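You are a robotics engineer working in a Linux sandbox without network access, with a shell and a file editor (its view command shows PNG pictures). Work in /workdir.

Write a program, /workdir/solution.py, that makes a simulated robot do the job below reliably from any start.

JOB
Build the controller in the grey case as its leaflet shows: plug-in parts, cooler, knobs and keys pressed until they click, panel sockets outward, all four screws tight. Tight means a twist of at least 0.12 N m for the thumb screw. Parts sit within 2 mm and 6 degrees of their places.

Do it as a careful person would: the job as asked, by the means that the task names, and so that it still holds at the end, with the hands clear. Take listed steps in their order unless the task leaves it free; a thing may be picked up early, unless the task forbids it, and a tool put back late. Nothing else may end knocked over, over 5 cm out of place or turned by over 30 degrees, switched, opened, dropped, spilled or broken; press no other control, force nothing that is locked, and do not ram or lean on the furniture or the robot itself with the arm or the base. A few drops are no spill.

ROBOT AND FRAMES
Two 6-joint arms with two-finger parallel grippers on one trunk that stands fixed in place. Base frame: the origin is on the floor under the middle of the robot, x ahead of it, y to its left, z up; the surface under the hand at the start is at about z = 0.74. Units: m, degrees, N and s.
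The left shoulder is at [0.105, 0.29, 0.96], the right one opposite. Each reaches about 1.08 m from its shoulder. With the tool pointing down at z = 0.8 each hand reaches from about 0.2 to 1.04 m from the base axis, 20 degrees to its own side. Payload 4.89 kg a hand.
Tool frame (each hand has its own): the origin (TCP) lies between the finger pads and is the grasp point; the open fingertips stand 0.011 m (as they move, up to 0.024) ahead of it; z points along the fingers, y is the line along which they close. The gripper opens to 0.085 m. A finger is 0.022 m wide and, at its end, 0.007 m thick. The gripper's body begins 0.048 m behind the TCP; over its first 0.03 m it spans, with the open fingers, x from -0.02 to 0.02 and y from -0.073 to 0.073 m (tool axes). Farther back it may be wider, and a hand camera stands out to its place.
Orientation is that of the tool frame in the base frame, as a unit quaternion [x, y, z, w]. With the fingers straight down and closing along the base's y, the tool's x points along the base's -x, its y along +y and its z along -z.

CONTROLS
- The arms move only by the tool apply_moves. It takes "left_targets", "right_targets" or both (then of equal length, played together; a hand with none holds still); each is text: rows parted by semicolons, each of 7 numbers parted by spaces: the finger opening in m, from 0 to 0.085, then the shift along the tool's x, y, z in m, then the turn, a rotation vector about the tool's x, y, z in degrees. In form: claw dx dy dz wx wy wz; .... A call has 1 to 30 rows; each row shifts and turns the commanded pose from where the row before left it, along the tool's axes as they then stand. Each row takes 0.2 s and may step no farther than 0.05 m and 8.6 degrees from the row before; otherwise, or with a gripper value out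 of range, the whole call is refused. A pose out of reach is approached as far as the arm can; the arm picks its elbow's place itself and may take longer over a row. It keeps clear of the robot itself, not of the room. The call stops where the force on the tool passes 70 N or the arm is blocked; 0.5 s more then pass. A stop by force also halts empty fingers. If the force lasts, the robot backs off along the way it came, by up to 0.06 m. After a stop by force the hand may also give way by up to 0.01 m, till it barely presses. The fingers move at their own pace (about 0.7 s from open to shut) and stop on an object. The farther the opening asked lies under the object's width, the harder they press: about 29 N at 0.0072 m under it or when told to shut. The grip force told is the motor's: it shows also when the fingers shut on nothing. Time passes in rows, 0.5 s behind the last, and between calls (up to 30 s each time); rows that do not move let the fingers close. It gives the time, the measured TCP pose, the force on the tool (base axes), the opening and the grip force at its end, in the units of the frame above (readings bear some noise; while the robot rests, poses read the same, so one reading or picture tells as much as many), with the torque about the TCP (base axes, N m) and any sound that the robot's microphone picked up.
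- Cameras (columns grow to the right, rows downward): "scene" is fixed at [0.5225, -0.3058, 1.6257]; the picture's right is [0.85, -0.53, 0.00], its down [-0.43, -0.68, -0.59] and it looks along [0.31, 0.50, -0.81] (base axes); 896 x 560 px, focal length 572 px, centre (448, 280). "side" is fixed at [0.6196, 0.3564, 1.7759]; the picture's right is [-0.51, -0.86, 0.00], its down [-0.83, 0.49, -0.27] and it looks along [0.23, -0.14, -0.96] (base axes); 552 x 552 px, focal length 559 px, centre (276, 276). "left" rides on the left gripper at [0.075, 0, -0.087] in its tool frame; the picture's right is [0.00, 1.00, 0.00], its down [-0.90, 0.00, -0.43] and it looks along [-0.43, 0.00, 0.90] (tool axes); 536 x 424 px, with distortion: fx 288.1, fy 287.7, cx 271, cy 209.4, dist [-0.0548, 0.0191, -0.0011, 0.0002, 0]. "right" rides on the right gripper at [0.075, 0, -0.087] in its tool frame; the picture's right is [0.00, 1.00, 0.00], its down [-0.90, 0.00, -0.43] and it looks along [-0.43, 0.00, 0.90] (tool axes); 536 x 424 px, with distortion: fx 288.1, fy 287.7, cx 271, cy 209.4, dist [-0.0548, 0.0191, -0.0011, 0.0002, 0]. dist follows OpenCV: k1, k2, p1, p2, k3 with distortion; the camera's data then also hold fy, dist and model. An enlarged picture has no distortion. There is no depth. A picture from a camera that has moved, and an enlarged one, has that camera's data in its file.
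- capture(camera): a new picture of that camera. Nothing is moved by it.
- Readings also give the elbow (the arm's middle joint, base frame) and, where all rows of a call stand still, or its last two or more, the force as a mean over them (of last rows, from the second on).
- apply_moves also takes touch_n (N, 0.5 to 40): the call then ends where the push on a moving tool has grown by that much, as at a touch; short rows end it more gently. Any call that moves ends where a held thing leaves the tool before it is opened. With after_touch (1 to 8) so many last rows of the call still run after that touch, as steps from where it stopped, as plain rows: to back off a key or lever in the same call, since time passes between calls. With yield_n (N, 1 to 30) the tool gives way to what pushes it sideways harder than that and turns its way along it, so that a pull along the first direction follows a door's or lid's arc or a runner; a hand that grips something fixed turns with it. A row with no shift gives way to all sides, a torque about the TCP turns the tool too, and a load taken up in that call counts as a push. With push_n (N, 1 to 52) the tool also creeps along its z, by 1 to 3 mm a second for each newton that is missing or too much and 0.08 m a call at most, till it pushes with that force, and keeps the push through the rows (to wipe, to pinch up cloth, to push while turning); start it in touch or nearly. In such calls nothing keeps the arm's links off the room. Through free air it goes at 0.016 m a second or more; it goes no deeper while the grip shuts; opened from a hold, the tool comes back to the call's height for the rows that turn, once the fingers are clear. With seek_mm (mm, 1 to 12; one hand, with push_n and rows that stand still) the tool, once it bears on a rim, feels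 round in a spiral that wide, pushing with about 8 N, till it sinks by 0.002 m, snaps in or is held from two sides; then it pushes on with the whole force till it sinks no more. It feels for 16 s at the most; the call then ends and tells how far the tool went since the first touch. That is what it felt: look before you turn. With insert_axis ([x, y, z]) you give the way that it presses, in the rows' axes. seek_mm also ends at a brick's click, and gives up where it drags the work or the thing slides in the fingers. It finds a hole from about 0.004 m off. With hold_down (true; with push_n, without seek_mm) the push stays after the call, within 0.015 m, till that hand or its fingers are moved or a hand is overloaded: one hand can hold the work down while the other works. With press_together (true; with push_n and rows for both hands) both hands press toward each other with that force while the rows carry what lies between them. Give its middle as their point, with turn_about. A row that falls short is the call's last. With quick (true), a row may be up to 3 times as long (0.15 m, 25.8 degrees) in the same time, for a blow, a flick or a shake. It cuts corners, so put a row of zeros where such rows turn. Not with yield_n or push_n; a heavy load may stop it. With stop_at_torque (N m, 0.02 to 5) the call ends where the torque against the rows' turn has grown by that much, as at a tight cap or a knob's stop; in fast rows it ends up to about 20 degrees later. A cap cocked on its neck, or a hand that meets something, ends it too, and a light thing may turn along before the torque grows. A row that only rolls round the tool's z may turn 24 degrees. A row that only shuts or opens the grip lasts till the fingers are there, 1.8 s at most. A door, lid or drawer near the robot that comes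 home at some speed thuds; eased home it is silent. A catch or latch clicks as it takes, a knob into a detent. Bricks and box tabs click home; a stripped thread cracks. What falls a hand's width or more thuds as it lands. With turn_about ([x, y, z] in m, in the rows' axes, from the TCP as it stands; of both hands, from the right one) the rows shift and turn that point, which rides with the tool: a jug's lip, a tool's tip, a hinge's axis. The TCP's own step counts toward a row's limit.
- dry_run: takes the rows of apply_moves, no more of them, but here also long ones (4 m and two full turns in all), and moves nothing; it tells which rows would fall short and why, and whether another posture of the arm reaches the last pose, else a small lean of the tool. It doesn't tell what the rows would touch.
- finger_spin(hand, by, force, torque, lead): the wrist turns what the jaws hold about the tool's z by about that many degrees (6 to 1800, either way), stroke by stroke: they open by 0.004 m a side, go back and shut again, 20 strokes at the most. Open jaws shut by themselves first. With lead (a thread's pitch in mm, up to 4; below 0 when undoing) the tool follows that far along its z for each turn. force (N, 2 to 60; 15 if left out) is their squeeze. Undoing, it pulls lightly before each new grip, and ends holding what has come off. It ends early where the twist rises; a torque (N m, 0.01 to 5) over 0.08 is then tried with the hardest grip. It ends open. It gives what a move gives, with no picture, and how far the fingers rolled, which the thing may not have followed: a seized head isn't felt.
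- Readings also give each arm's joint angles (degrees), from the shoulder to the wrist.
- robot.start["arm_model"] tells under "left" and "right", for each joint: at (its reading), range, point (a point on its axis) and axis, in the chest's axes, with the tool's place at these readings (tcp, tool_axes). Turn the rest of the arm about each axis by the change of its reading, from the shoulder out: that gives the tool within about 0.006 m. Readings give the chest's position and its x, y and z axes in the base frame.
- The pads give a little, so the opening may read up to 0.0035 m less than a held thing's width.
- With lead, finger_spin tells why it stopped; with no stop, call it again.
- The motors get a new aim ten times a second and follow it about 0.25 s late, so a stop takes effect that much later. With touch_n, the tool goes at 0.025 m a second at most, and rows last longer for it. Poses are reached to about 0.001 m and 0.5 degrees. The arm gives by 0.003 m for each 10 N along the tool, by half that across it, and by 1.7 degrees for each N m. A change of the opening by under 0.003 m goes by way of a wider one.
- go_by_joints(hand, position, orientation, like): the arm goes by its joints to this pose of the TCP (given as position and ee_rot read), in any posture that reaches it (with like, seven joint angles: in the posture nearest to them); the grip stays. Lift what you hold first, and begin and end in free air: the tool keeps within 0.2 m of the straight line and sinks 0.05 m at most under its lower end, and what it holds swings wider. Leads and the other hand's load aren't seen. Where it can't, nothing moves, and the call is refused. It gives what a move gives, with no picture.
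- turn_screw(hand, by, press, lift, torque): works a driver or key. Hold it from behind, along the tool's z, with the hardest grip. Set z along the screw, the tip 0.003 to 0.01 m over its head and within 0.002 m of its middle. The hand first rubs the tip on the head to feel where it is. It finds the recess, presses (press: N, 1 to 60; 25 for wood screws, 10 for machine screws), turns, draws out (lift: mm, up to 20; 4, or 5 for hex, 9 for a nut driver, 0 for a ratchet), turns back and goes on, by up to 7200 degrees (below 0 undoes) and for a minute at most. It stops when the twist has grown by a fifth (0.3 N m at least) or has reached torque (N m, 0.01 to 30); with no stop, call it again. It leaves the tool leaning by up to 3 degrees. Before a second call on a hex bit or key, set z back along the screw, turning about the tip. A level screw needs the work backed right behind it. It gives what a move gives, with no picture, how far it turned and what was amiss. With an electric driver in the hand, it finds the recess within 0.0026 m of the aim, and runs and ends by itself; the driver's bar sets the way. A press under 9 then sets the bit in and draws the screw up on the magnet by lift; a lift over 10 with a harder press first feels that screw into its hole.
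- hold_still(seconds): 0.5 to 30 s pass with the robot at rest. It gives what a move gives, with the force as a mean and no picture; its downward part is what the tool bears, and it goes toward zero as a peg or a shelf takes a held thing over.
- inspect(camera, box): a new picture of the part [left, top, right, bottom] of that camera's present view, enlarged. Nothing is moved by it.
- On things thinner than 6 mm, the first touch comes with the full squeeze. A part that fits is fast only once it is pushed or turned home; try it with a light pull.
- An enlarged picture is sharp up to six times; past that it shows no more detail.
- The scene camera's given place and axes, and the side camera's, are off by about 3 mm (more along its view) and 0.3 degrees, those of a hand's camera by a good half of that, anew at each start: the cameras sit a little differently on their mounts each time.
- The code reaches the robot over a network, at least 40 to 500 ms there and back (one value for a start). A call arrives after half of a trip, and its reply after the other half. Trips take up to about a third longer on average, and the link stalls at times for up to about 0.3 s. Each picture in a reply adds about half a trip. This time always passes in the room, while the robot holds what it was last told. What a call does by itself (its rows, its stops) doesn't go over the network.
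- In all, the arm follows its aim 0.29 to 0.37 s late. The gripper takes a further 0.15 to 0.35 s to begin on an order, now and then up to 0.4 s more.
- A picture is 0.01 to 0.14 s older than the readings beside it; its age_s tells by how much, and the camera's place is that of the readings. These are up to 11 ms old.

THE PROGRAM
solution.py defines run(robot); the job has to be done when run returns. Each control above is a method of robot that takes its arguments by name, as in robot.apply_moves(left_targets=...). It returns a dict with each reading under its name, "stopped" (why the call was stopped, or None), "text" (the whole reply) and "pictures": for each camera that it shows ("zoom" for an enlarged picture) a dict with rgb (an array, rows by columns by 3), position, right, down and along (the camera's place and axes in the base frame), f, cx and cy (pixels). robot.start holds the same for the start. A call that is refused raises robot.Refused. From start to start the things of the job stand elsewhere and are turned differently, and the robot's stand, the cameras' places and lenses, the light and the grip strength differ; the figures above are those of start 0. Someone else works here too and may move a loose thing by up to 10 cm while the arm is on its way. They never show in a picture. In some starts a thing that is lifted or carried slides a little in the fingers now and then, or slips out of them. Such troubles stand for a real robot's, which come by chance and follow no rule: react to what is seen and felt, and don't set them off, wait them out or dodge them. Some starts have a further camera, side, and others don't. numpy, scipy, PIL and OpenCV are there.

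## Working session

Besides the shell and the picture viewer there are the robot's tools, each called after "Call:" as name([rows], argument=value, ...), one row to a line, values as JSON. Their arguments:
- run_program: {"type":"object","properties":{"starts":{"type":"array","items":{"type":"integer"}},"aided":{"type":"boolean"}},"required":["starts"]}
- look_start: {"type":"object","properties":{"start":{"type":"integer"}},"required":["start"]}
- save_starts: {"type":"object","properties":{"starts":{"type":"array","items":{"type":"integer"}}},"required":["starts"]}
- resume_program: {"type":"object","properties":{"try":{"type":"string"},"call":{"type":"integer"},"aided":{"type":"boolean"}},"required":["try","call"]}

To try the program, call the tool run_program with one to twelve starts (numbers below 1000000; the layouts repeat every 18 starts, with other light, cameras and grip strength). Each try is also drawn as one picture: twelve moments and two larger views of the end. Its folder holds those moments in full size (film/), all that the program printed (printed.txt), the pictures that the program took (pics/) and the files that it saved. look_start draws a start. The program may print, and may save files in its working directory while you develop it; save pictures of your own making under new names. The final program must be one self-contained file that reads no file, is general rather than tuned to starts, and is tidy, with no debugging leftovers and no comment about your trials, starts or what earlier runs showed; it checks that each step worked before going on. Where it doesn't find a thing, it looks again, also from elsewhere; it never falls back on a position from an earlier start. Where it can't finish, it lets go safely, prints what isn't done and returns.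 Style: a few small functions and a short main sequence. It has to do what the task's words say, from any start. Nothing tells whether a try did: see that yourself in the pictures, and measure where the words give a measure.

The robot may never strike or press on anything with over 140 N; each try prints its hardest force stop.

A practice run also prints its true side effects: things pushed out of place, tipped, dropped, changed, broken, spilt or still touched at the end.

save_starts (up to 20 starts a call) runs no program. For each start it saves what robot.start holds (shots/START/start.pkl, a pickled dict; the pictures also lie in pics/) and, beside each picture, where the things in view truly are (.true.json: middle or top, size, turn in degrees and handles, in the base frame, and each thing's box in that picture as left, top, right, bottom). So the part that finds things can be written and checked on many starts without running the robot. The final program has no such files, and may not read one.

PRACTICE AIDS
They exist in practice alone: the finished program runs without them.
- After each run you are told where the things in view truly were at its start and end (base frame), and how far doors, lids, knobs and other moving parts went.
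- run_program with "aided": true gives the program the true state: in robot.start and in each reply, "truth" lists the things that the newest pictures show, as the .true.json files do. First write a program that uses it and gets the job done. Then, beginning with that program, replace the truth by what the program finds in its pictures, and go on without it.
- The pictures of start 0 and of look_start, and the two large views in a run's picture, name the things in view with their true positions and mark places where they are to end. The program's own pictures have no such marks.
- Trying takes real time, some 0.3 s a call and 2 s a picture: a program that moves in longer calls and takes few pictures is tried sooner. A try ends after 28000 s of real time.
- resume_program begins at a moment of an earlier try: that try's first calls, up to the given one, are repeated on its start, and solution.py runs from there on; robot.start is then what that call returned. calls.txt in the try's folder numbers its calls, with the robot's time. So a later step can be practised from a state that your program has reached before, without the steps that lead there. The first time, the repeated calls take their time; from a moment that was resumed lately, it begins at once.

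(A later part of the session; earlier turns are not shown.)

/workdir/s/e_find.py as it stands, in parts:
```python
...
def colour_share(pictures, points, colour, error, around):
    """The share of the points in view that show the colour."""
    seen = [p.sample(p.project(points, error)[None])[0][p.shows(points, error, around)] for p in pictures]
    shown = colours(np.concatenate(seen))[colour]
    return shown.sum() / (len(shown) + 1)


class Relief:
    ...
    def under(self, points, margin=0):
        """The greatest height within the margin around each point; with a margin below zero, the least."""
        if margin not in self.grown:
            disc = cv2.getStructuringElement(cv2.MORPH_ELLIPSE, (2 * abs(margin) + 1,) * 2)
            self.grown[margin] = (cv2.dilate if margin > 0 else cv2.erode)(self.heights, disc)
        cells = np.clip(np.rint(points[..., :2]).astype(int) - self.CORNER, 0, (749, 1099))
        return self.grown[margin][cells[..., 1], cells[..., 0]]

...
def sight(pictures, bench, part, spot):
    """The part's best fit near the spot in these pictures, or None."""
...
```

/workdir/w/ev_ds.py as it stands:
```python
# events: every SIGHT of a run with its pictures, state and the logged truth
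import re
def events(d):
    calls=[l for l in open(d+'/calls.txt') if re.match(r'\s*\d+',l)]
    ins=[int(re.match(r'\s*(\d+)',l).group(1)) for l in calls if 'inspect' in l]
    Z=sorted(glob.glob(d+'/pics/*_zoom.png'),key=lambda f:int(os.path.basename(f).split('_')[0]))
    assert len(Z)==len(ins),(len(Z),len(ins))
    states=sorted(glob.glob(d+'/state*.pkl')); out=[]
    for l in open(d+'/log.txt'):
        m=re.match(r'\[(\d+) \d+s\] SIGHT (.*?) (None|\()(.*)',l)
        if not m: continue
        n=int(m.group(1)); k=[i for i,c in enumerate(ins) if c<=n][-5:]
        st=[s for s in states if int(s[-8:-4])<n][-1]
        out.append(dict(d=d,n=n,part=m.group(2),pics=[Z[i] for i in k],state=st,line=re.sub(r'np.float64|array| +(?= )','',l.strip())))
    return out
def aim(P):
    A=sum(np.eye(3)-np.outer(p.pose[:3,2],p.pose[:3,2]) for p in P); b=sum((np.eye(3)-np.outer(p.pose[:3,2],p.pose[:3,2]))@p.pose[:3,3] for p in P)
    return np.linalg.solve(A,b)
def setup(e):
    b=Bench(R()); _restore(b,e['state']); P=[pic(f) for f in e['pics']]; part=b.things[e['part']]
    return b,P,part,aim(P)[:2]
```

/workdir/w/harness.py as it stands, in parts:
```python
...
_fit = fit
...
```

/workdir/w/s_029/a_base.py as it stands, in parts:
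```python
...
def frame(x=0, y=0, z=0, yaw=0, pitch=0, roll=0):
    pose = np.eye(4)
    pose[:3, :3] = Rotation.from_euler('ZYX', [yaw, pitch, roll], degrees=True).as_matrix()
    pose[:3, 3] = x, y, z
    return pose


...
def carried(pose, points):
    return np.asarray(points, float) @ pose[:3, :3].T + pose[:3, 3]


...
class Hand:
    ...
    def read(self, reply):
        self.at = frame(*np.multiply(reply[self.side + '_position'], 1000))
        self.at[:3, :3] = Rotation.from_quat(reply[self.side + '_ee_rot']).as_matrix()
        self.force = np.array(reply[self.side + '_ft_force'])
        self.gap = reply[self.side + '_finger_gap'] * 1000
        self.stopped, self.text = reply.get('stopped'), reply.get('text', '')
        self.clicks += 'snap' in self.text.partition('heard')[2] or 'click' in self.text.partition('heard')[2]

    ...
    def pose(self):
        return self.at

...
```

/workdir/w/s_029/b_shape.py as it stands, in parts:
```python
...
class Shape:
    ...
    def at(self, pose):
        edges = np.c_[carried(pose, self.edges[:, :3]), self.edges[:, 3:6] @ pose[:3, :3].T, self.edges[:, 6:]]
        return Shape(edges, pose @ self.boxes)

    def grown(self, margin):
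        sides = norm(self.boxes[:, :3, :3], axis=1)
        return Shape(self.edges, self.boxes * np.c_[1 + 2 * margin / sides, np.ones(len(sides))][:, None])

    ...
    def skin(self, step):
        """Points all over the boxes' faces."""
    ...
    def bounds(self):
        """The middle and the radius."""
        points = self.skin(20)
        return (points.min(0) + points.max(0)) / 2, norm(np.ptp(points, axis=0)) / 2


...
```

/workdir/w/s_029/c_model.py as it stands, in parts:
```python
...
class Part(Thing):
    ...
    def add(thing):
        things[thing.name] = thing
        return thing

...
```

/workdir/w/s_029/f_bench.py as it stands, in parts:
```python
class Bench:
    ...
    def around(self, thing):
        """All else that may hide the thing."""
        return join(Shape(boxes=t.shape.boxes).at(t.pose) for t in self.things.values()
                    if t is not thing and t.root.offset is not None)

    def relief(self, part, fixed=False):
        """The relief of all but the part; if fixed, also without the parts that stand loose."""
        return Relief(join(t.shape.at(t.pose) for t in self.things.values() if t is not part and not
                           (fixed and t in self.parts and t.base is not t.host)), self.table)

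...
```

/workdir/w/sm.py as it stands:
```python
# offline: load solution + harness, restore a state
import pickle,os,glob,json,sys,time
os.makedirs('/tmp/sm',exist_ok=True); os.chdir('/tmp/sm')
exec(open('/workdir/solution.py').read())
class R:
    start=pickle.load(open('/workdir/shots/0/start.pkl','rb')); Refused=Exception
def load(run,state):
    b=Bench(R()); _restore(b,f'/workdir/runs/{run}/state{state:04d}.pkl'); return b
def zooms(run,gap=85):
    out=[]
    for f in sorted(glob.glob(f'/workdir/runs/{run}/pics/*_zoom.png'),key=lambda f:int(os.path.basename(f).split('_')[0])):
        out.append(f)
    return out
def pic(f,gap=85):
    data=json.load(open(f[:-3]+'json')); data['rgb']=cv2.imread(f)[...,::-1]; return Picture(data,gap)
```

Call:
run_program(starts=[80,81,82,83,84,85,86,87], aided=true)

```text
start 80: the program ran to its end; ended at 1879 s after 677 calls; force stops 0; side effects: none; picture: runs/030_start80/film.png
truly, at the start (base frame, m): controller case middle [0.839, 0.214, 0.764], turned -82.0 degrees; main board middle [0.664, 0.397, 0.78], turned -92.0 degrees; case fan middle [0.939, 0.389, 0.763], turned -115.0 degrees; input panel middle [0.903, -0.093, 0.764], turned -92.0 degrees; output panel middle [0.946, -0.095, 0.764], turned -92.0 degrees; controller cover middle [0.71, -0.108, 0.764], turned -96.0 degrees; plug-in relay middle [0.93, 0.498, 0.761], turned -25.0 degrees; power brick middle [0.91, 0.455, 0.759], turned -115.0 degrees; radio card middle [0.979, 0.476, 0.761], turned -115.0 degrees; input card middle [0.959, 0.432, 0.761], turned 65.0 degrees; backup battery middle [0.89, 0.411, 0.762], turned -115.0 degrees; processor cooler middle [0.873, 0.513, 0.764], turned -115.0 degrees; key cap middle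 [0.852, 0.466, 0.759], turned -115.0 degrees; key cap middle [0.836, 0.432, 0.759], turned -115.0 degrees; thumb screw middle [0.857, -0.004, 0.754], turned -92.0 degrees; thumb screw middle [0.856, -0.038, 0.754], turned -92.0 degrees
truly, at the end (base frame, m): controller case middle [0.681, 0.156, 0.764], turned -90.0 degrees; main board middle [0.681, 0.156, 0.777], turned -90.0 degrees; case fan middle [0.908, 0.389, 0.763], turned -113.0 degrees; input panel middle [0.674, 0.157, 0.767], turned -93.0 degrees; output panel middle [0.754, 0.156, 0.767], turned -90.0 degrees; controller cover middle [0.71, -0.108, 0.764], turned -96.0 degrees; plug-in relay middle [0.897, 0.498, 0.761], turned -24.0 degrees; power brick middle [0.876, 0.454, 0.759], turned -114.0 degrees; radio card middle [0.946, 0.476, 0.761], turned -114.0 degrees; input card middle [0.712, 0.14, 0.768], turned 90.0 degrees; backup battery middle [0.857, 0.41, 0.762], turned -113.0 degrees; processor cooler middle [0.841, 0.512, 0.764], turned -115.0 degrees; key cap middle [0.82, 0.465, 0.759], turned -114.0 degrees; key cap middle [0.804, 0.43, 0.759], turned -114.0 degrees; thumb screw middle [0.858, -0.001, 0.754], turned -93.0 degrees; thumb screw middle [0.857, -0.035, 0.754], turned -93.0 degrees
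DEADEND the blue panel is nowhere to be seen

start 81: the program ran to its end; ended at 2585 s after 808 calls; force stops 0; side effects: none; picture: runs/030_start81/film.png
truly, at the start (base frame, m): controller case middle [0.875, 0.166, 0.764], turned -84.0 degrees; main board middle [0.668, 0.39, 0.78], turned -79.0 degrees; case fan middle [0.936, 0.326, 0.763], turned -112.0 degrees; input panel middle [0.917, -0.088, 0.764], turned -89.0 degrees; output panel middle [0.961, -0.087, 0.764], turned -89.0 degrees; controller cover middle [0.696, -0.116, 0.764], turned -105.0 degrees; plug-in relay middle [0.922, 0.435, 0.761], turned -22.0 degrees; power brick middle [0.904, 0.391, 0.759], turned -112.0 degrees; radio card middle [0.972, 0.415, 0.761], turned -112.0 degrees; input card middle [0.954, 0.371, 0.761], turned 68.0 degrees; backup battery middle [0.886, 0.346, 0.762], turned -112.0 degrees; processor cooler middle [0.864, 0.448, 0.764], turned -112.0 degrees; key cap middle [0.845, 0.4, 0.759], turned -112.0 degrees; key cap middle [0.83, 0.365, 0.759], turned -112.0 degrees; thumb screw middle [0.867, -0.001, 0.754], turned -89.0 degrees; thumb screw middle [0.867, -0.035, 0.754], turned -89.0 degrees
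truly, at the end (base frame, m): controller case middle [0.685, 0.15, 0.764], turned -90.0 degrees; main board middle [0.685, 0.15, 0.777], turned -90.0 degrees; case fan middle [0.915, 0.328, 0.763], turned -111.0 degrees; input panel middle [0.613, 0.151, 0.767], turned -90.0 degrees; output panel middle [0.987, 0.159, 0.744], turned -86.0 degrees; controller cover middle [0.696, -0.116, 0.764], turned -105.0 degrees; plug-in relay middle [0.9, 0.436, 0.761], turned -22.0 degrees; power brick middle [0.88, 0.392, 0.759], turned -112.0 degrees; radio card middle [0.95, 0.417, 0.761], turned -112.0 degrees; input card middle [0.716, 0.134, 0.768], turned 90.0 degrees; backup battery middle [0.864, 0.347, 0.762], turned -112.0 degrees; processor cooler middle [0.842, 0.449, 0.764], turned -112.0 degrees; key cap middle [0.823, 0.401, 0.759], turned -112.0 degrees; key cap middle [0.809, 0.365, 0.759], turned -111.0 degrees; thumb screw middle [0.867, -0.001, 0.754], turned -90.0 degrees; thumb screw middle [0.867, -0.035, 0.754], turned -90.0 degrees
DEADEND the black panel could not be built in

start 82: the program ran to its end; ended at 1467 s after 541 calls; force stops 0; side effects: none; picture: runs/030_start82/film.png
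truly, at the start (base frame, m): controller case middle [0.884, 0.19, 0.764], turned -78.0 degrees; main board middle [0.687, 0.387, 0.78], turned -110.0 degrees; case fan middle [0.943, 0.391, 0.763], turned -87.0 degrees; input panel middle [0.905, -0.089, 0.764], turned -107.0 degrees; output panel middle [0.946, -0.101, 0.764], turned -107.0 degrees; controller cover middle [0.696, -0.05, 0.764], turned -82.0 degrees; plug-in relay middle [0.884, 0.484, 0.761], turned 3.0 degrees; power brick middle [0.887, 0.436, 0.759], turned -87.0 degrees; radio card middle [0.938, 0.487, 0.761], turned -87.0 degrees; input card middle [0.941, 0.439, 0.761], turned 93.0 degrees; backup battery middle [0.89, 0.388, 0.762], turned -87.0 degrees; processor cooler middle [0.827, 0.47, 0.764], turned -87.0 degrees; key cap middle [0.83, 0.418, 0.759], turned -87.0 degrees; key cap middle [0.832, 0.38, 0.759], turned -87.0 degrees; thumb screw middle [0.883, 0.009, 0.754], turned -107.0 degrees; thumb screw middle [0.873, -0.024, 0.754], turned -107.0 degrees
truly, at the end (base frame, m): controller case middle [0.682, 0.177, 0.764], turned -90.0 degrees; main board middle [0.682, 0.177, 0.777], turned -90.0 degrees; case fan middle [0.944, 0.391, 0.763], turned -87.0 degrees; input panel middle [0.674, 0.175, 0.767], turned -90.0 degrees; output panel middle [0.755, 0.178, 0.767], turned -90.0 degrees; controller cover middle [0.696, -0.05, 0.764], turned -82.0 degrees; plug-in relay middle [0.884, 0.484, 0.761], turned 3.0 degrees; power brick middle [0.887, 0.436, 0.759], turned -87.0 degrees; radio card middle [0.938, 0.487, 0.761], turned -87.0 degrees; input card middle [0.713, 0.161, 0.768], turned 90.0 degrees; backup battery middle [0.89, 0.388, 0.762], turned -87.0 degrees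; processor cooler middle [0.827, 0.47, 0.764], turned -87.0 degrees; key cap middle [0.83, 0.418, 0.759], turned -87.0 degrees; key cap middle [0.832, 0.381, 0.759], turned -87.0 degrees; thumb screw middle [0.884, 0.011, 0.754], turned -107.0 degrees; thumb screw middle [0.874, -0.021, 0.754], turned -107.0 degrees
DEADEND the blue panel is nowhere to be seen

start 83: the program ran to its end; ended at 1203 s after 511 calls; force stops 0; side effects: none; picture: runs/030_start83/film.png
truly, at the start (base frame, m): controller case middle [0.879, 0.149, 0.764], turned -90.0 degrees; main board middle [0.668, 0.423, 0.78], turned -82.0 degrees; case fan middle [0.959, 0.383, 0.763], turned -66.0 degrees; input panel middle [0.902, -0.076, 0.764], turned -91.0 degrees; output panel middle [0.945, -0.076, 0.764], turned -91.0 degrees; controller cover middle [0.678, -0.042, 0.764], turned -79.0 degrees; plug-in relay middle [0.871, 0.449, 0.761], turned 24.0 degrees; power brick middle [0.89, 0.405, 0.759], turned -66.0 degrees; radio card middle [0.92, 0.471, 0.761], turned -66.0 degrees; input card middle [0.939, 0.427, 0.761], turned 114.0 degrees; backup battery middle [0.909, 0.361, 0.762], turned -66.0 degrees; processor cooler middle [0.821, 0.416, 0.764], turned -66.0 degrees; key cap middle [0.842, 0.369, 0.759], turned -66.0 degrees; key cap middle [0.858, 0.334, 0.759], turned -66.0 degrees; thumb screw middle [0.854, 0.012, 0.754], turned -91.0 degrees; thumb screw middle [0.853, -0.022, 0.754], turned -91.0 degrees
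truly, at the end (base frame, m): controller case middle [0.682, 0.204, 0.764], turned -89.0 degrees; main board middle [0.683, 0.204, 0.777], turned -89.0 degrees; case fan middle [0.948, 0.382, 0.763], turned -67.0 degrees; input panel middle [0.61, 0.203, 0.767], turned -89.0 degrees; output panel middle [0.755, 0.206, 0.767], turned -89.0 degrees; controller cover middle [0.671, -0.044, 0.764], turned -73.0 degrees; plug-in relay middle [0.86, 0.448, 0.761], turned 24.0 degrees; power brick middle [0.877, 0.404, 0.759], turned -66.0 degrees; radio card middle [0.909, 0.47, 0.761], turned -66.0 degrees; input card middle [0.715, 0.189, 0.769], turned 91.0 degrees; backup battery middle [0.898, 0.359, 0.762], turned -67.0 degrees; processor cooler middle [0.811, 0.415, 0.764], turned -66.0 degrees; key cap middle [0.832, 0.368, 0.759], turned -66.0 degrees; key cap middle [0.847, 0.333, 0.759], turned -66.0 degrees; thumb screw middle [0.854, 0.013, 0.754], turned -91.0 degrees; thumb screw middle [0.854, -0.021, 0.754], turned -91.0 degrees

start 84: the program ran to its end; ended at 1048 s after 457 calls; force stops 0; side effects: none; picture: runs/030_start84/film.png
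truly, at the start (base frame, m): controller case middle [0.864, 0.181, 0.764], turned -83.0 degrees; main board middle [0.674, 0.379, 0.78], turned -84.0 degrees; case fan middle [0.92, 0.341, 0.763], turned -106.0 degrees; input panel middle [0.923, -0.101, 0.764], turned -87.0 degrees; output panel middle [0.967, -0.099, 0.764], turned -87.0 degrees; controller cover middle [0.686, -0.071, 0.764], turned -111.0 degrees; plug-in relay middle [0.895, 0.448, 0.761], turned -16.0 degrees; power brick middle [0.881, 0.402, 0.759], turned -106.0 degrees; radio card middle [0.947, 0.433, 0.761], turned -106.0 degrees; input card middle [0.933, 0.387, 0.761], turned 74.0 degrees; backup battery middle [0.868, 0.356, 0.762], turned -106.0 degrees; processor cooler middle [0.837, 0.455, 0.764], turned -106.0 degrees; key cap middle [0.822, 0.405, 0.759], turned -106.0 degrees; key cap middle [0.811, 0.369, 0.759], turned -106.0 degrees; thumb screw middle [0.87, -0.016, 0.754], turned -87.0 degrees; thumb screw middle [0.871, -0.05, 0.754], turned -87.0 degrees
truly, at the end (base frame, m): controller case middle [0.684, 0.169, 0.764], turned -89.0 degrees; main board middle [0.684, 0.168, 0.777], turned -89.0 degrees; case fan middle [0.919, 0.34, 0.763], turned -107.0 degrees; input panel middle [0.612, 0.168, 0.767], turned -89.0 degrees; output panel middle [0.756, 0.169, 0.767], turned -89.0 degrees; controller cover middle [0.686, -0.071, 0.764], turned -111.0 degrees; plug-in relay middle [0.895, 0.448, 0.761], turned -17.0 degrees; power brick middle [0.881, 0.402, 0.759], turned -107.0 degrees; radio card middle [0.714, 0.185, 0.768], turned 91.0 degrees; input card middle [0.933, 0.386, 0.761], turned 73.0 degrees; backup battery middle [0.867, 0.356, 0.762],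 turned -107.0 degrees; processor cooler middle [0.837, 0.455, 0.764], turned -107.0 degrees; key cap middle [0.822, 0.405, 0.759], turned -107.0 degrees; key cap middle [0.811, 0.368, 0.759], turned -107.0 degrees; thumb screw middle [0.869, -0.016, 0.754], turned -88.0 degrees; thumb screw middle [0.871, -0.05, 0.754], turned -88.0 degrees

start 85: the program ran to its end; ended at 2139 s after 754 calls; force stops 0; side effects: none; picture: runs/030_start85/film.png
truly, at the start (base frame, m): controller case middle [0.858, 0.18, 0.764], turned -72.0 degrees; main board middle [0.646, 0.463, 0.78], turned -94.0 degrees; case fan middle [0.965, 0.402, 0.763], turned -75.0 degrees; input panel middle [0.903, -0.085, 0.764], turned -94.0 degrees; output panel middle [0.947, -0.089, 0.764], turned -94.0 degrees; controller cover middle [0.704, -0.104, 0.764], turned -78.0 degrees; plug-in relay middle [0.888, 0.481, 0.761], turned 15.0 degrees; power brick middle [0.901, 0.435, 0.759], turned -75.0 degrees; radio card middle [0.941, 0.495, 0.761], turned -75.0 degrees; input card middle [0.953, 0.449, 0.761], turned 105.0 degrees; backup battery middle [0.913, 0.388, 0.762], turned -75.0 degrees; processor cooler middle [0.835, 0.457, 0.764], turned -75.0 degrees; key cap middle [0.848, 0.406, 0.759], turned -75.0 degrees; key cap middle [0.858, 0.37, 0.759], turned -75.0 degrees; thumb screw middle [0.861, 0.005, 0.754], turned -94.0 degrees; thumb screw middle [0.858, -0.029, 0.754], turned -94.0 degrees
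truly, at the end (base frame, m): controller case middle [0.685, 0.193, 0.764], turned -90.0 degrees; main board middle [0.686, 0.193, 0.777], turned -90.0 degrees; case fan middle [0.947, 0.403, 0.763], turned -74.0 degrees; input panel middle [0.613, 0.193, 0.767], turned -90.0 degrees; output panel middle [0.978, 0.157, 0.745], turned -88.0 degrees; controller cover middle [0.704, -0.104, 0.764], turned -78.0 degrees; plug-in relay middle [0.869, 0.48, 0.761], turned 15.0 degrees; power brick middle [0.88, 0.435, 0.759], turned -75.0 degrees; radio card middle [0.92, 0.495, 0.761], turned -74.0 degrees; input card middle [0.717, 0.177, 0.768], turned -90.0 degrees; backup battery middle [0.894, 0.388, 0.762], turned -74.0 degrees; processor cooler middle [0.816, 0.455, 0.764], turned -75.0 degrees; key cap middle [0.83, 0.405, 0.759], turned -74.0 degrees; key cap middle [0.84, 0.369, 0.759], turned -74.0 degrees; thumb screw middle [0.861, 0.007, 0.754], turned -95.0 degrees; thumb screw middle [0.858, -0.027, 0.754], turned -95.0 degrees
DEADEND the black panel could not be built in

start 86: the program ran to its end; ended at 3173 s after 919 calls; force stops 0; side effects: none; picture: runs/030_start86/film.png
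truly, at the start (base frame, m): controller case middle [0.803, 0.185, 0.764], turned -75.0 degrees; main board middle [0.689, 0.418, 0.78], turned -91.0 degrees; case fan middle [0.921, 0.389, 0.763], turned -90.0 degrees; input panel middle [0.938, -0.07, 0.764], turned -78.0 degrees; output panel middle [0.98, -0.061, 0.764], turned -78.0 degrees; controller cover middle [0.686, -0.07, 0.764], turned -108.0 degrees; plug-in relay middle [0.867, 0.485, 0.761], turned 0.0 degrees; power brick middle [0.867, 0.437, 0.759], turned -90.0 degrees; radio card middle [0.921, 0.485, 0.761], turned -90.0 degrees; input card middle [0.921, 0.437, 0.761], turned 90.0 degrees; backup battery middle [0.867, 0.389, 0.762], turned -90.0 degrees; processor cooler middle [0.809, 0.475, 0.764], turned -90.0 degrees; key cap middle [0.809, 0.423, 0.759], turned -90.0 degrees; key cap middle [0.809, 0.385, 0.759], turned -90.0 degrees; thumb screw middle [0.871, 0.005, 0.754], turned -78.0 degrees; thumb screw middle [0.878, -0.029, 0.754], turned -78.0 degrees
truly, at the end (base frame, m): controller case middle [0.68, 0.191, 0.764], turned -91.0 degrees; main board middle [0.68, 0.191, 0.777], turned -91.0 degrees; case fan middle [0.921, 0.388, 0.763], turned -90.0 degrees; input panel middle [0.78, 0.158, 0.744], turned -95.0 degrees; output panel middle [0.984, 0.16, 0.744], turned -83.0 degrees; controller cover middle [0.686, -0.07, 0.764], turned -108.0 degrees; plug-in relay middle [0.867, 0.485, 0.761], turned 0.0 degrees; power brick middle [0.867, 0.437, 0.759], turned -90.0 degrees; radio card middle [0.921, 0.485, 0.761], turned -90.0 degrees; input card middle [0.888, 0.406, 0.757], turned 16.0 degrees; backup battery middle [0.867, 0.389, 0.762], turned -90.0 degrees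; processor cooler middle [0.809, 0.475, 0.764], turned -90.0 degrees; key cap middle [0.809, 0.423, 0.759], turned -90.0 degrees; key cap middle [0.809, 0.385, 0.759], turned -90.0 degrees; thumb screw middle [0.87, 0.006, 0.754], turned -78.0 degrees; thumb screw middle [0.877, -0.027, 0.754], turned -78.0 degrees
DEADEND the red card lies where the fingers cannot get it
DEADEND the black panel could not be built in
DEADEND the blue panel is nowhere to be seen

start 87: the program ran to its end; ended at 1299 s after 535 calls; force stops 0; side effects: none; picture: runs/030_start87/film.png
truly, at the start (base frame, m): controller case middle [0.817, 0.199, 0.764], turned -96.0 degrees; main board middle [0.644, 0.376, 0.78], turned -88.0 degrees; case fan middle [0.969, 0.428, 0.763], turned -66.0 degrees; input panel middle [0.917, -0.081, 0.764], turned -75.0 degrees; output panel middle [0.959, -0.069, 0.764], turned -75.0 degrees; controller cover middle [0.699, -0.046, 0.764], turned -97.0 degrees; plug-in relay middle [0.88, 0.493, 0.761], turned 24.0 degrees; power brick middle [0.9, 0.449, 0.759], turned -66.0 degrees; radio card middle [0.93, 0.515, 0.761], turned -66.0 degrees; input card middle [0.949, 0.471, 0.761], turned 114.0 degrees; backup battery middle [0.92, 0.405, 0.762], turned -66.0 degrees; processor cooler middle [0.832, 0.46, 0.764], turned -66.0 degrees; key cap middle [0.853, 0.412, 0.759], turned -66.0 degrees; key cap middle [0.869, 0.378, 0.759], turned -66.0 degrees; thumb screw middle [0.847, -0.009, 0.754], turned -75.0 degrees; thumb screw middle [0.856, -0.042, 0.754], turned -75.0 degrees
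truly, at the end (base frame, m): controller case middle [0.682, 0.178, 0.764], turned -90.0 degrees; main board middle [0.682, 0.179, 0.777], turned -90.0 degrees; case fan middle [0.949, 0.429, 0.763], turned -65.0 degrees; input panel middle [0.609, 0.179, 0.767], turned -90.0 degrees; output panel middle [0.754, 0.178, 0.767], turned -90.0 degrees; controller cover middle [0.699, -0.046, 0.764], turned -97.0 degrees; plug-in relay middle [0.86, 0.494, 0.761], turned 25.0 degrees; power brick middle [0.878, 0.451, 0.759], turned -65.0 degrees; radio card middle [0.713, 0.194, 0.768], turned -90.0 degrees; input card middle [0.928, 0.473, 0.761], turned 115.0 degrees; backup battery middle [0.9, 0.406, 0.762], turned -65.0 degrees; processor cooler middle [0.811, 0.46, 0.764], turned -66.0 degrees; key cap middle [0.833, 0.413, 0.759], turned -65.0 degrees; key cap middle [0.849, 0.379, 0.759], turned -65.0 degrees; thumb screw middle [0.848, -0.007, 0.754], turned -76.0 degrees; thumb screw middle [0.856, -0.04, 0.754], turned -76.0 degrees
```

```bash
cd /workdir; for s in 80 82; do echo "--- $s"; w/ev2 030_start$s | sed -n '/DROP blue panel/,$p' | cut -c1-110; done; for s in 81 85; do echo "--- $s"; w/ev2 030_start$s | sed -n '/DROP black panel/,/DEADEND/p' | cut -c1-110 | head -40; done
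```

```text
--- 80
490 DROP blue panel 6 10
509 SIGHT blue panel 0.44 358 667 135 800 94 main board 33.6 0
509 SIGHT blue panel 0.43 358 667 135 800 94 main board 33.7 0
(none x1) 531 SIGHT blue panel 0.47 387 675 143 793 76 main board 21.4 0
531 SIGHT blue panel 0.46 386 675 143 793 104 main board 21.5 0
542 SIGHT blue panel 0.48 373 671 94.9 767 90 input card 60.9 0
542 SIGHT blue panel 0.48 374 671 93.7 767 90 input card 61.8 0
(none x3) 586 SIGHT blue panel 0.5 368 677 228 767 90 input panel 71.4 90
586 SIGHT blue panel 0.51 354 676 211 767 90 input panel 54.8 90
(none x7) 663 DEADEND the blue panel is nowhere to be seen
667 == slide panel pad
677 real 2332
--- 82
377 DROP blue panel 6 10
(none x13) 527 DEADEND the blue panel is nowhere to be seen
531 == slide panel pad
541 real 1918
--- 81
283 DROP black panel 1 8
(none x1) 312 SIGHT black panel 0.93 468 961 160 746 110 output panel 0.8 110
314 plan 982 160 741 -0.34 None
316 == slide panel pad
342 SIGHT black panel 0.91 417 963 159 743 90 output panel 0.7 90
344 plan 984 160 746 -0.01 None
344 drag 950 166 773 -39.9 -2.85 0. 
364 SIGHT black panel 0.91 415 965 159 743 90 output panel 0.8 90
366 plan 986 161 746 -0.0 None
366 drag 952 166 773 -39.89 -2.95 0. 
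386 SIGHT black panel 0.93 415 967 159 743 90 output panel 0.8 90
388 plan 946 157 746 0.01 None
388 drag 954 166 773 -39.89 -2.95 0. 
408 SIGHT black panel 0.9 412 969 159 744 91 output panel 1.0 90
410 plan 990 160 746 -0.01 None
410 drag 956 166 773 -39.89 -2.94 0. 
430 SIGHT black panel 0.93 412 970 159 743 90 output panel 1.3 90
432 plan 991 160 746 -0.01 None
432 drag 957 166 773 -39.89 -2.93 0. 
452 SIGHT black panel 0.91 411 973 159 743 90 output panel 1.0 90
454 plan 952 157 746 0.01 None
454 drag 960 166 773 -59.84 -4.4 0. 
474 SIGHT black panel 0.9 404 974 159 743 91 output panel 1.3 90
476 plan 995 161 746 -0.01 None
476 drag 962 166 773 -59.84 -4.33 0. 
496 SIGHT black panel 0.93 404 976 159 743 91 output panel 0.7 90
498 plan 997 161 746 -0.01 None
498 drag 963 167 773 -59.84 -4.35 0. 
518 SIGHT black panel 0.91 410 978 159 743 90 output panel 0.9 90
520 plan 957 157 746 0.01 None
520 drag 965 166 773 -59.84 -4.32 0. 
540 SIGHT black panel 0.9 403 980 159 744 89 output panel 0.6 90
542 plan 959 157 746 0.01 None
542 drag 967 166 773 -59.85 -4.28 0. 
562 SIGHT black panel 0.93 402 982 159 743 90 output panel 0.8 90
564 plan 961 157 746 0.01 None
564 drag 969 166 773 -59.85 -4.18 0. 
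584 SIGHT black panel 0.93 408 984 159 744 91 output panel 0.8 90
586 plan 1005 160 746 -0.01 None
586 drag 971 166 773 -59.85 -4.24 0. 
--- 85
332 DROP black panel 1 8
(none x1) 361 SIGHT black panel 0.9 469 958 159 746 111 output panel 1.3 111
363 plan 979 160 741 -0.35 None
365 == slide panel pad
391 SIGHT black panel 0.86 416 963 157 743 90 output panel 1.2 90
393 plan 942 154 746 0.01 None
393 drag 950 164 773 -39.76 -4.42 0. 
412 SIGHT black panel 0.86 406 965 157 743 90 output panel 1.1 90
414 plan 945 155 746 0.0 None
414 drag 953 164 773 -39.76 -4.38 0. 
434 SIGHT black panel 0.89 405 967 157 743 89 output panel 0.5 90
436 plan 988 159 746 0.01 None
436 drag 954 164 773 -39.83 -3.67 0. 
457 SIGHT black panel 0.86 410 969 157 744 89 output panel 1.0 90
459 plan 990 159 746 0.01 None
459 drag 956 164 773 -39.88 -3.07 0. 
479 SIGHT black panel 0.85 411 970 157 743 90 output panel 0.7 90
481 plan 991 158 746 -0.0 None
481 drag 957 164 773 -39.93 -2.41 0. 
501 SIGHT black panel 0.91 411 971 157 743 89 output panel 0.7 90
503 plan 950 156 746 0.02 None
503 drag 958 164 773 -59.93 -2.81 0. 
523 SIGHT black panel 0.86 405 972 157 744 93 output panel 0.7 87
525 plan 951 156 745 -0.05 None
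525 drag 959 164 773 -39.96 -1.72 0. 
545 SIGHT black panel 0.89 438 973 157 744 96 output panel 0.9 84
547 plan 952 156 744 -0.1 None
547 drag 960 165 774 -39.97 -1.67 0. 
567 SIGHT black panel 0.9 462 974 157 744 98 output panel 1.1 81
569 plan 953 156 743 -0.15 None
569 drag 961 164 774 -39.96 -1.73 0. 
589 SIGHT black panel 0.9 434 975 157 744 75 output panel 1.2 79
591 plan 994 158 751 0.25 None
591 drag 962 164 775 -39.96 -1.75 0. 
611 SIGHT black panel 0.85 434 976 157 744 75 output panel 0.8 76
613 plan 995 158 752 0.25 None
613 drag 963 165 775 -39.97 -1.67 0. 
633 SIGHT black panel 0.92 434 976 157 744 75 output panel 0.6 75
635 plan 996 158 752 0.26 None
635 drag 963 165 775 -39.96 -1.7 0. 
```

```bash
cd /workdir; W=170 w/lg 030_start81 344 350 | grep -v "\] e \|fit"; ls runs/030_start82/loc* | head -20; python3 - <<'E'
import cv2,numpy as np,glob
a=cv2.imread(sorted(glob.glob('/workdir/runs/030_start82/loc*'))[4]); b=cv2.imread('/workdir/runs/030_start80/loc0509.jpg');c=cv2.imread('/workdir/runs/030_start81/loc0342.jpg')
fs=[f for f in sorted(glob.glob('/workdir/runs/030_start82/loc*')) if int(f[-8:-4])>377]
a=cv2.imread(fs[0])
w=min(x.shape[1] for x in (a,b,c))
cv2.imwrite('/tmp/v.jpg',cv2.resize(np.vstack([x[:,:w] for x in (a,b,c)]),None,fx=.75,fy=.75))
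E
```

```text
[344 908s] plan [984.32 160.81 746.2 ] -0.01 None
[344 908s] == drag black panel
[344 908s] drag [950.54 166.72 773.23] [-39.9 -2.85 0. ]
[345 919s] . 11 [951.2 165.5 796. ] f [0. -0.5 1.2] g 0.1/33
[346 922s] . 12 {'touch_n': 4} [951.3 166.5 771.8] f [-0.2 -0.1 1. ] g 0.1/32 stopped in row 12 (left hand): TOUCH
[347 925s] . 8 {'push_n': 5} [919.5 161.3 766.1] f [4.2 1.9 9.2] g 0.1/33
[347 925s] == pick_up black panel
[348 929s] . 14 [790.3 122.8 1126. ] f [-1.7 0.6 1.1] g 85.4/0
[349 930s] . 2 [790.4 122.8 1125.8] f [0.1 0.1 0.5] g 85.4/0
runs/030_start82/loc0094.jpg
runs/030_start82/loc0105.jpg
runs/030_start82/loc0116.jpg
runs/030_start82/loc0144.jpg
runs/030_start82/loc0156.jpg
runs/030_start82/loc0237.jpg
runs/030_start82/loc0267.jpg
runs/030_start82/loc0299.jpg
runs/030_start82/loc0311.jpg
runs/030_start82/loc0395.jpg
runs/030_start82/loc0406.jpg
runs/030_start82/loc0417.jpg
runs/030_start82/loc0428.jpg
runs/030_start82/loc0439.jpg
runs/030_start82/loc0450.jpg
runs/030_start82/loc0461.jpg
runs/030_start82/loc0472.jpg
runs/030_start82/loc0483.jpg
runs/030_start82/loc0494.jpg
runs/030_start82/loc0505.jpg
```

View /tmp/v.jpg

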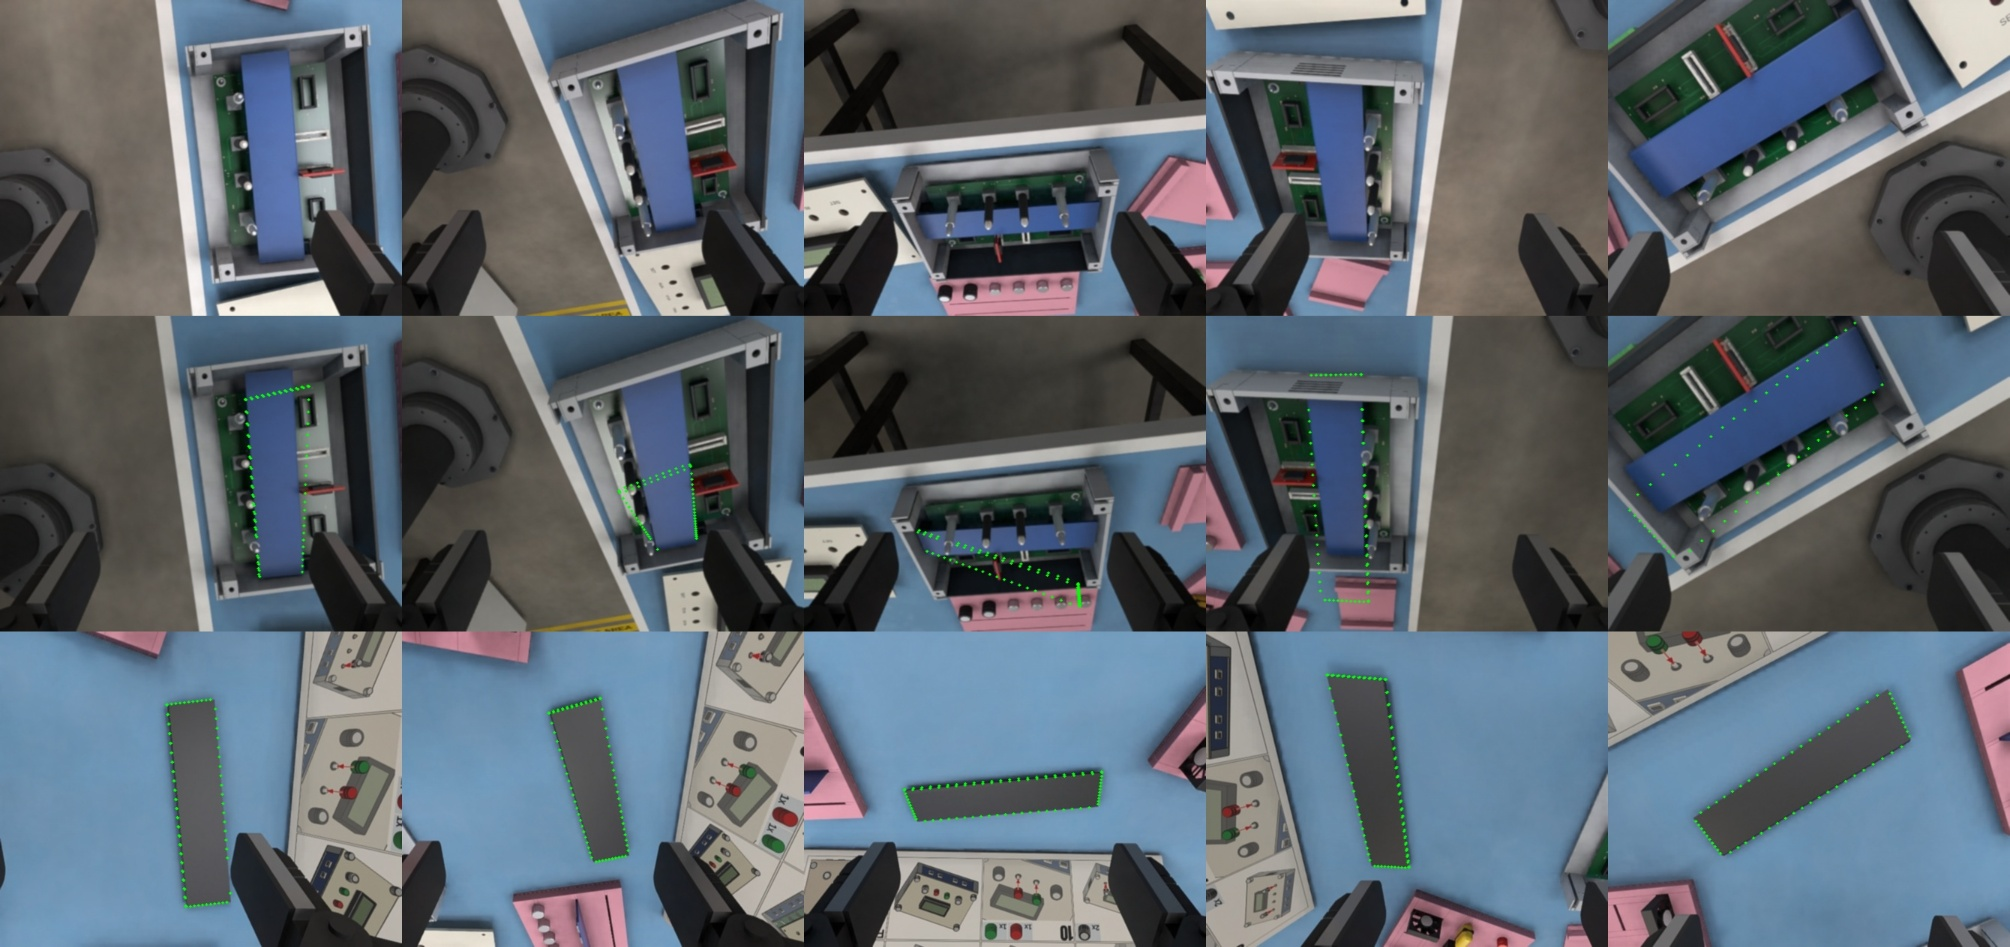

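```bash
cd /workdir; w/ev2 030_start86 | sed -n '/DROP blue panel/,$p' | cut -c1-110 | head; cat > /tmp/a4.py <<'E'
exec(open('/workdir/w/sm.py').read()); exec(open('/workdir/w/ev_ds.py').read())
def note(*a): pass
run,n=sys.argv[1],int(sys.argv[2]); c=np.array(eval(sys.argv[3]),float); yaw=float(sys.argv[4])
e=[e for e in events('/workdir/runs/'+run) if e['n']>=n][0]
b,P,part,spot=setup(e); part.base,part.offset=None,frame(0,0,0); print(e['n'],spot)
middle,radius=part.shape.bounds(); around=b.around(part).grown(1.2); others=b.relief(part); skin=part.shape.skin(radius/9)
for roll in 90,-90:
    g=frame(*c,yaw,0,roll)@frame(*-middle); centre=frame(*middle)
    q=_fit(P,part.shape.at(inv(centre)),g@centre,b.error,around,[5,5,5,12,12,12],spans=(14,10,7,5,4,4)); pose=q.pose@inv(centre); pts=carried(pose,skin)
    print(roll,round(q.share,2),q.count,q.pose[:3,3],pose[2,1].round(2),'sunk',np.mean(pts[:,2]<others.under(pts,-2)-2.5).round(2),'col',colour_share(P,pts,part.colour,b.error,around))
_s=search
def search(*a):
    g=_s(*a)
    for p in g: print('  guess',carried(p,middle).round(),p[:3,0].round(2),p[2,1].round(2))
    return g
f=sight(P,b,part,spot); print(f and (f.share,carried(f.pose,middle)))
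E
python3 /tmp/a4.py 030_start82 380 674,175,767 -90 | cut -c1-120
```

```text
483 DROP blue panel 2 10
501 SIGHT blue panel 0.83 1745 773 170 747 97 input panel 1.0 97
503 plan 793 173 742 -0.12 10 42 -0.99 handed
511 TROUBLE the fingers did not get the part as they should
529 SIGHT blue panel 0.84 1732 776 171 747 97 input panel 0.7 96
531 plan 796 173 742 -0.12 10 42 -0.99 handed
539 TROUBLE the fingers did not get the part as they should
557 SIGHT blue panel 0.81 1721 778 171 747 96 input panel 1.5 97
559 plan 798 173 742 -0.11 10 42 -0.99 handed
568 TROUBLE the fingers did not get the part as they should
395 [610.83 176.8 ]
90 0.9 341 [675.17 175.44 766.41] 1.0 sunk 0.0 col 0.8816303740926856
-90 0.21 1560 [675.26 175.13 771.51] -1.0 sunk 0.0 col 0.8860132158590308
  guess [665. 171. 759.] [-0. -1.  0.] 1.0
  guess [665. 167. 783.] [0. 1. 0.] 1.0
  guess [665. 171. 759.] [-0.1   0.99 -0.  ] 1.0
  guess [665. 167. 767.] [-0.1  -0.99  0.  ] 1.0
  guess [665. 171. 759.] [0. 1. 0.] 0.87
  guess [665. 171. 759.] [ 0.1  -0.99  0.  ] 1.0
  guess [665. 167. 759.] [0.1  0.99 0.  ] 0.87
  guess [665. 171. 759.] [-0. -1.  0.] 0.87
  guess [665. 167. 767.] [-0.1   0.99  0.  ] 0.87
  guess [665. 167. 767.] [-0.21 -0.98 -0.  ] 1.0
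  guess [665. 171. 759.] [-0.21  0.98 -0.  ] 1.0
  guess [665. 167. 783.] [-0.21  0.98  0.  ] 0.87
  guess [665. 195. 799.] [-0.   -0.87  0.5 ] 0.87
  guess [665. 167. 783.] [ 0.21 -0.98 -0.  ] 0.87
  guess [665. 191. 791.] [-0.03 -0.9   0.43] 0.75
  guess [665. 195. 799.] [ 0.    0.87 -0.5 ] 0.87
  guess [665. 191. 791.] [-0.06  0.9  -0.43] 0.75
  guess [665. 167. 799.] [0.   0.87 0.5 ] 0.87
  guess [665. 191. 791.] [ 0.06 -0.9   0.43] 0.75
  guess [653. 175. 783.] [-0. -1.  0.] 0.0
None
```

```bash
cd /workdir; cat > /tmp/a5.py <<'E'
exec(open('/workdir/w/sm.py').read()); exec(open('/workdir/w/ev_ds.py').read())
for run,n in ('030_start82',380),('030_start80',490),('030_start86',600):
  seen=set()
  for e in events('/workdir/runs/'+run):
    if e['n']>n and e['n'] not in seen and e['part']=='blue panel':
        seen.add(e['n']); print(e['n'],aim([pic(f) for f in e['pics']]).round(),end='; ')
  print()
E
python3 /tmp/a5.py;  w/ev2 030_start86 | sed -n '/DROP blue panel/,$p' | cut -c1-110 | tail -n +11; W=150 w/lg 030_start86 503 511 | grep -v "\] e \|fit"
```

```text
395 [611. 177. 755.]; 406 [871. 157. 768.]; 417 [852.  62. 774.]; 428 [816. -17. 800.]; 439 [875. 264. 749.]; 450 [766. -97. 810.]; 461 [787.  97. 749.]; 472 [782. 209. 750.]; 483 [877. 159. 771.]; 494 [856.  80. 783.]; 505 [800. 157. 748.]; 516 [899. 175. 793.]; 527 [884. 245. 765.]; 
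509 [609. 158. 756.]; 520 [876. 164. 773.]; 531 [680. 160. 779.]; 542 [671.  52. 752.]; 553 [672.  94. 765.]; 564 [852.  69. 788.]; 575 [884. 271. 753.]; 586 [681. 268. 754.]; 597 [678. 213. 771.]; 608 [784. 199. 752.]; 619 [880. 163. 773.]; 630 [859.  84. 786.]; 641 [802. 160. 750.]; 652 [901. 180. 796.]; 663 [888. 248. 768.]; 
612 [781. 172. 750.]; 640 [784. 173. 750.]; 668 [784. 173. 750.]; 696 [785. 172. 749.]; 723 [782. 170. 751.]; 754 [784. 169. 751.]; 784 [787. 162. 750.]; 795 [826.  -4. 829.]; 806 [783. 158. 749.]; 817 [794. -63. 856.]; 828 [858.  65. 783.]; 839 [787. 267. 750.]; 850 [781.  51. 748.]; 861 [869.  71. 831.]; 872 [824.  -9. 832.]; 883 [793. -66. 851.]; 894 [802. -40. 782.]; 905 [831.  24. 895.]; 916 [852.  56. 814.]; 
586 SIGHT blue panel 0.82 1538 780 172 744 91 input panel 0.7 90
588 plan 801 173 741 -0.01 10 42 -1.0 handed
594 TROUBLE the fingers did not get the part as they should
612 SIGHT blue panel 0.83 1645 782 172 744 91 input panel 1.3 90
614 plan 803 172 741 -0.01 10 32 -1.0 handed
622 TROUBLE the fingers did not get the part as they should
640 SIGHT blue panel 0.83 1575 783 172 744 91 input panel 1.0 90
642 plan 804 172 741 -0.01 10 20 -1.0 handed
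650 TROUBLE the fingers did not get the part as they should
668 SIGHT blue panel 0.84 1574 784 172 744 91 input panel 1.1 90
670 plan 805 172 741 -0.01 None
672 == slide panel pad
696 SIGHT blue panel 0.83 1669 779 169 744 91 input panel 1.1 90
698 plan 800 168 741 -0.01 10 42 -1.0 handed
705 TROUBLE the fingers did not get the part as they should
723 SIGHT blue panel 0.86 1704 783 169 744 91 input panel 1.4 90
725 plan 804 168 741 -0.02 10 42 -1.0 handed
736 TROUBLE the fingers did not get the part as they should
754 SIGHT blue panel 0.84 1705 784 169 744 91 input panel 1.0 90
756 plan 805 168 741 -0.02 10 42 -1.0 handed
765 == hand_over blue panel
766 TROUBLE the part has slipped out of the fingers
(none x13) 916 DEADEND the blue panel is nowhere to be seen
919 real 3431
[503 1679s] plan [793.34 173.68 742.75] -0.12 (10, 42, np.float64(-0.99), 'handed')
[504 1687s] . 15 [784.8 155.6 823.7] f [0.5 -0.2 -0.4] g 18.7/0
[505 1688s] . 1 [784.5 156.8 793.8] f [0.5 0.5 1.1] g 18.7/0
[506 1690s] . 1 [784.5 156.7 791.6] f [0.8 0.7 0.2] g 18.7/0
[507 1691s] . 1 [784.6 156.7 790.2] f [0. -0.2 0.2] g 18.7/0
[508 1692s] . 1 [784.1 155.7 792.6] f [0.8 -0.3 -0.3] g 18.7/0
[509 1695s] . 10 {'touch_n': 4} [781.6 156. 769.6] f [-0.2 0.2 1.1] g 18.7/0 stopped in row 10 (left hand): TOUCH
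[510 1696s] . 1 [781.6 156. 769.9] f [-0.8 -1.1 1.3] g 13.2/28
[511 1698s] . 1 [781.6 156. 770. ] f [0.5 -0.2 -0.6] g 18.9/0
[511 1698s] TROUBLE the fingers did not get the part as they should
```

```bash
cd /workdir; python3 /tmp/a4.py 030_start86 780 780,158,744 -95 | cut -c1-120 | head -12; grep -h -B1 "TROUBLE the fingers did not" runs/030_start86/log.txt | grep -o "g [0-9.]*/[0-9]*" | tr '\n' ' '; echo; for r in runs/02[5-9]* runs/030*; do grep -h -A40 "plan .*(1[01], " $r/log.txt | grep -m3 -E "g [0-9.]+/[23][0-9]" | grep -o "g [0-9.]*/[0-9]*" | head -1| tr '\n' ' ' | sed "s|^|$(basename $r) |"; done; python3 - <<'E'
import cv2,numpy as np,glob
a=cv2.imread('/workdir/runs/030_start86/loc0784.jpg'); b=cv2.imread('/workdir/runs/030_start86/loc0754.jpg')
cv2.imwrite('/tmp/v.jpg',cv2.resize(np.vstack([a,b]),None,fx=.75,fy=.75))
E
```

```text
784 [787.   162.36]
90 0.93 427 [781.08 157.73 738.86] 1.0 sunk 0.15 col 0.5009950248756219
-90 0.84 1680 [781.22 157.8  744.06] -1.0 sunk 0.0 col 0.3751238850346878
  guess [782. 157. 743.] [0.1  0.99 0.  ] 1.0
  guess [782. 157. 743.] [-0.1  -0.99  0.  ] 1.0
  guess [782. 157. 743.] [-0.1  -0.99  0.  ] 0.87
  guess [782. 157. 743.] [0.1  0.99 0.  ] 0.87
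  guess [782. 157. 743.] [-0. -1.  0.] 1.0
  guess [782. 157. 743.] [-0. -1.  0.] 0.87
  guess [782. 157. 743.] [0. 1. 0.] 1.0
  guess [782. 157. 743.] [0. 1. 0.] 0.87
  guess [782. 161. 743.] [-0.1  -0.99  0.  ] 0.87

029_start75 g 12.9/37 029_start78 g 12.9/25 029_start79 g 13.8/22 030_start80 g 13.3/23 030_start86 g 13.2/28 
```

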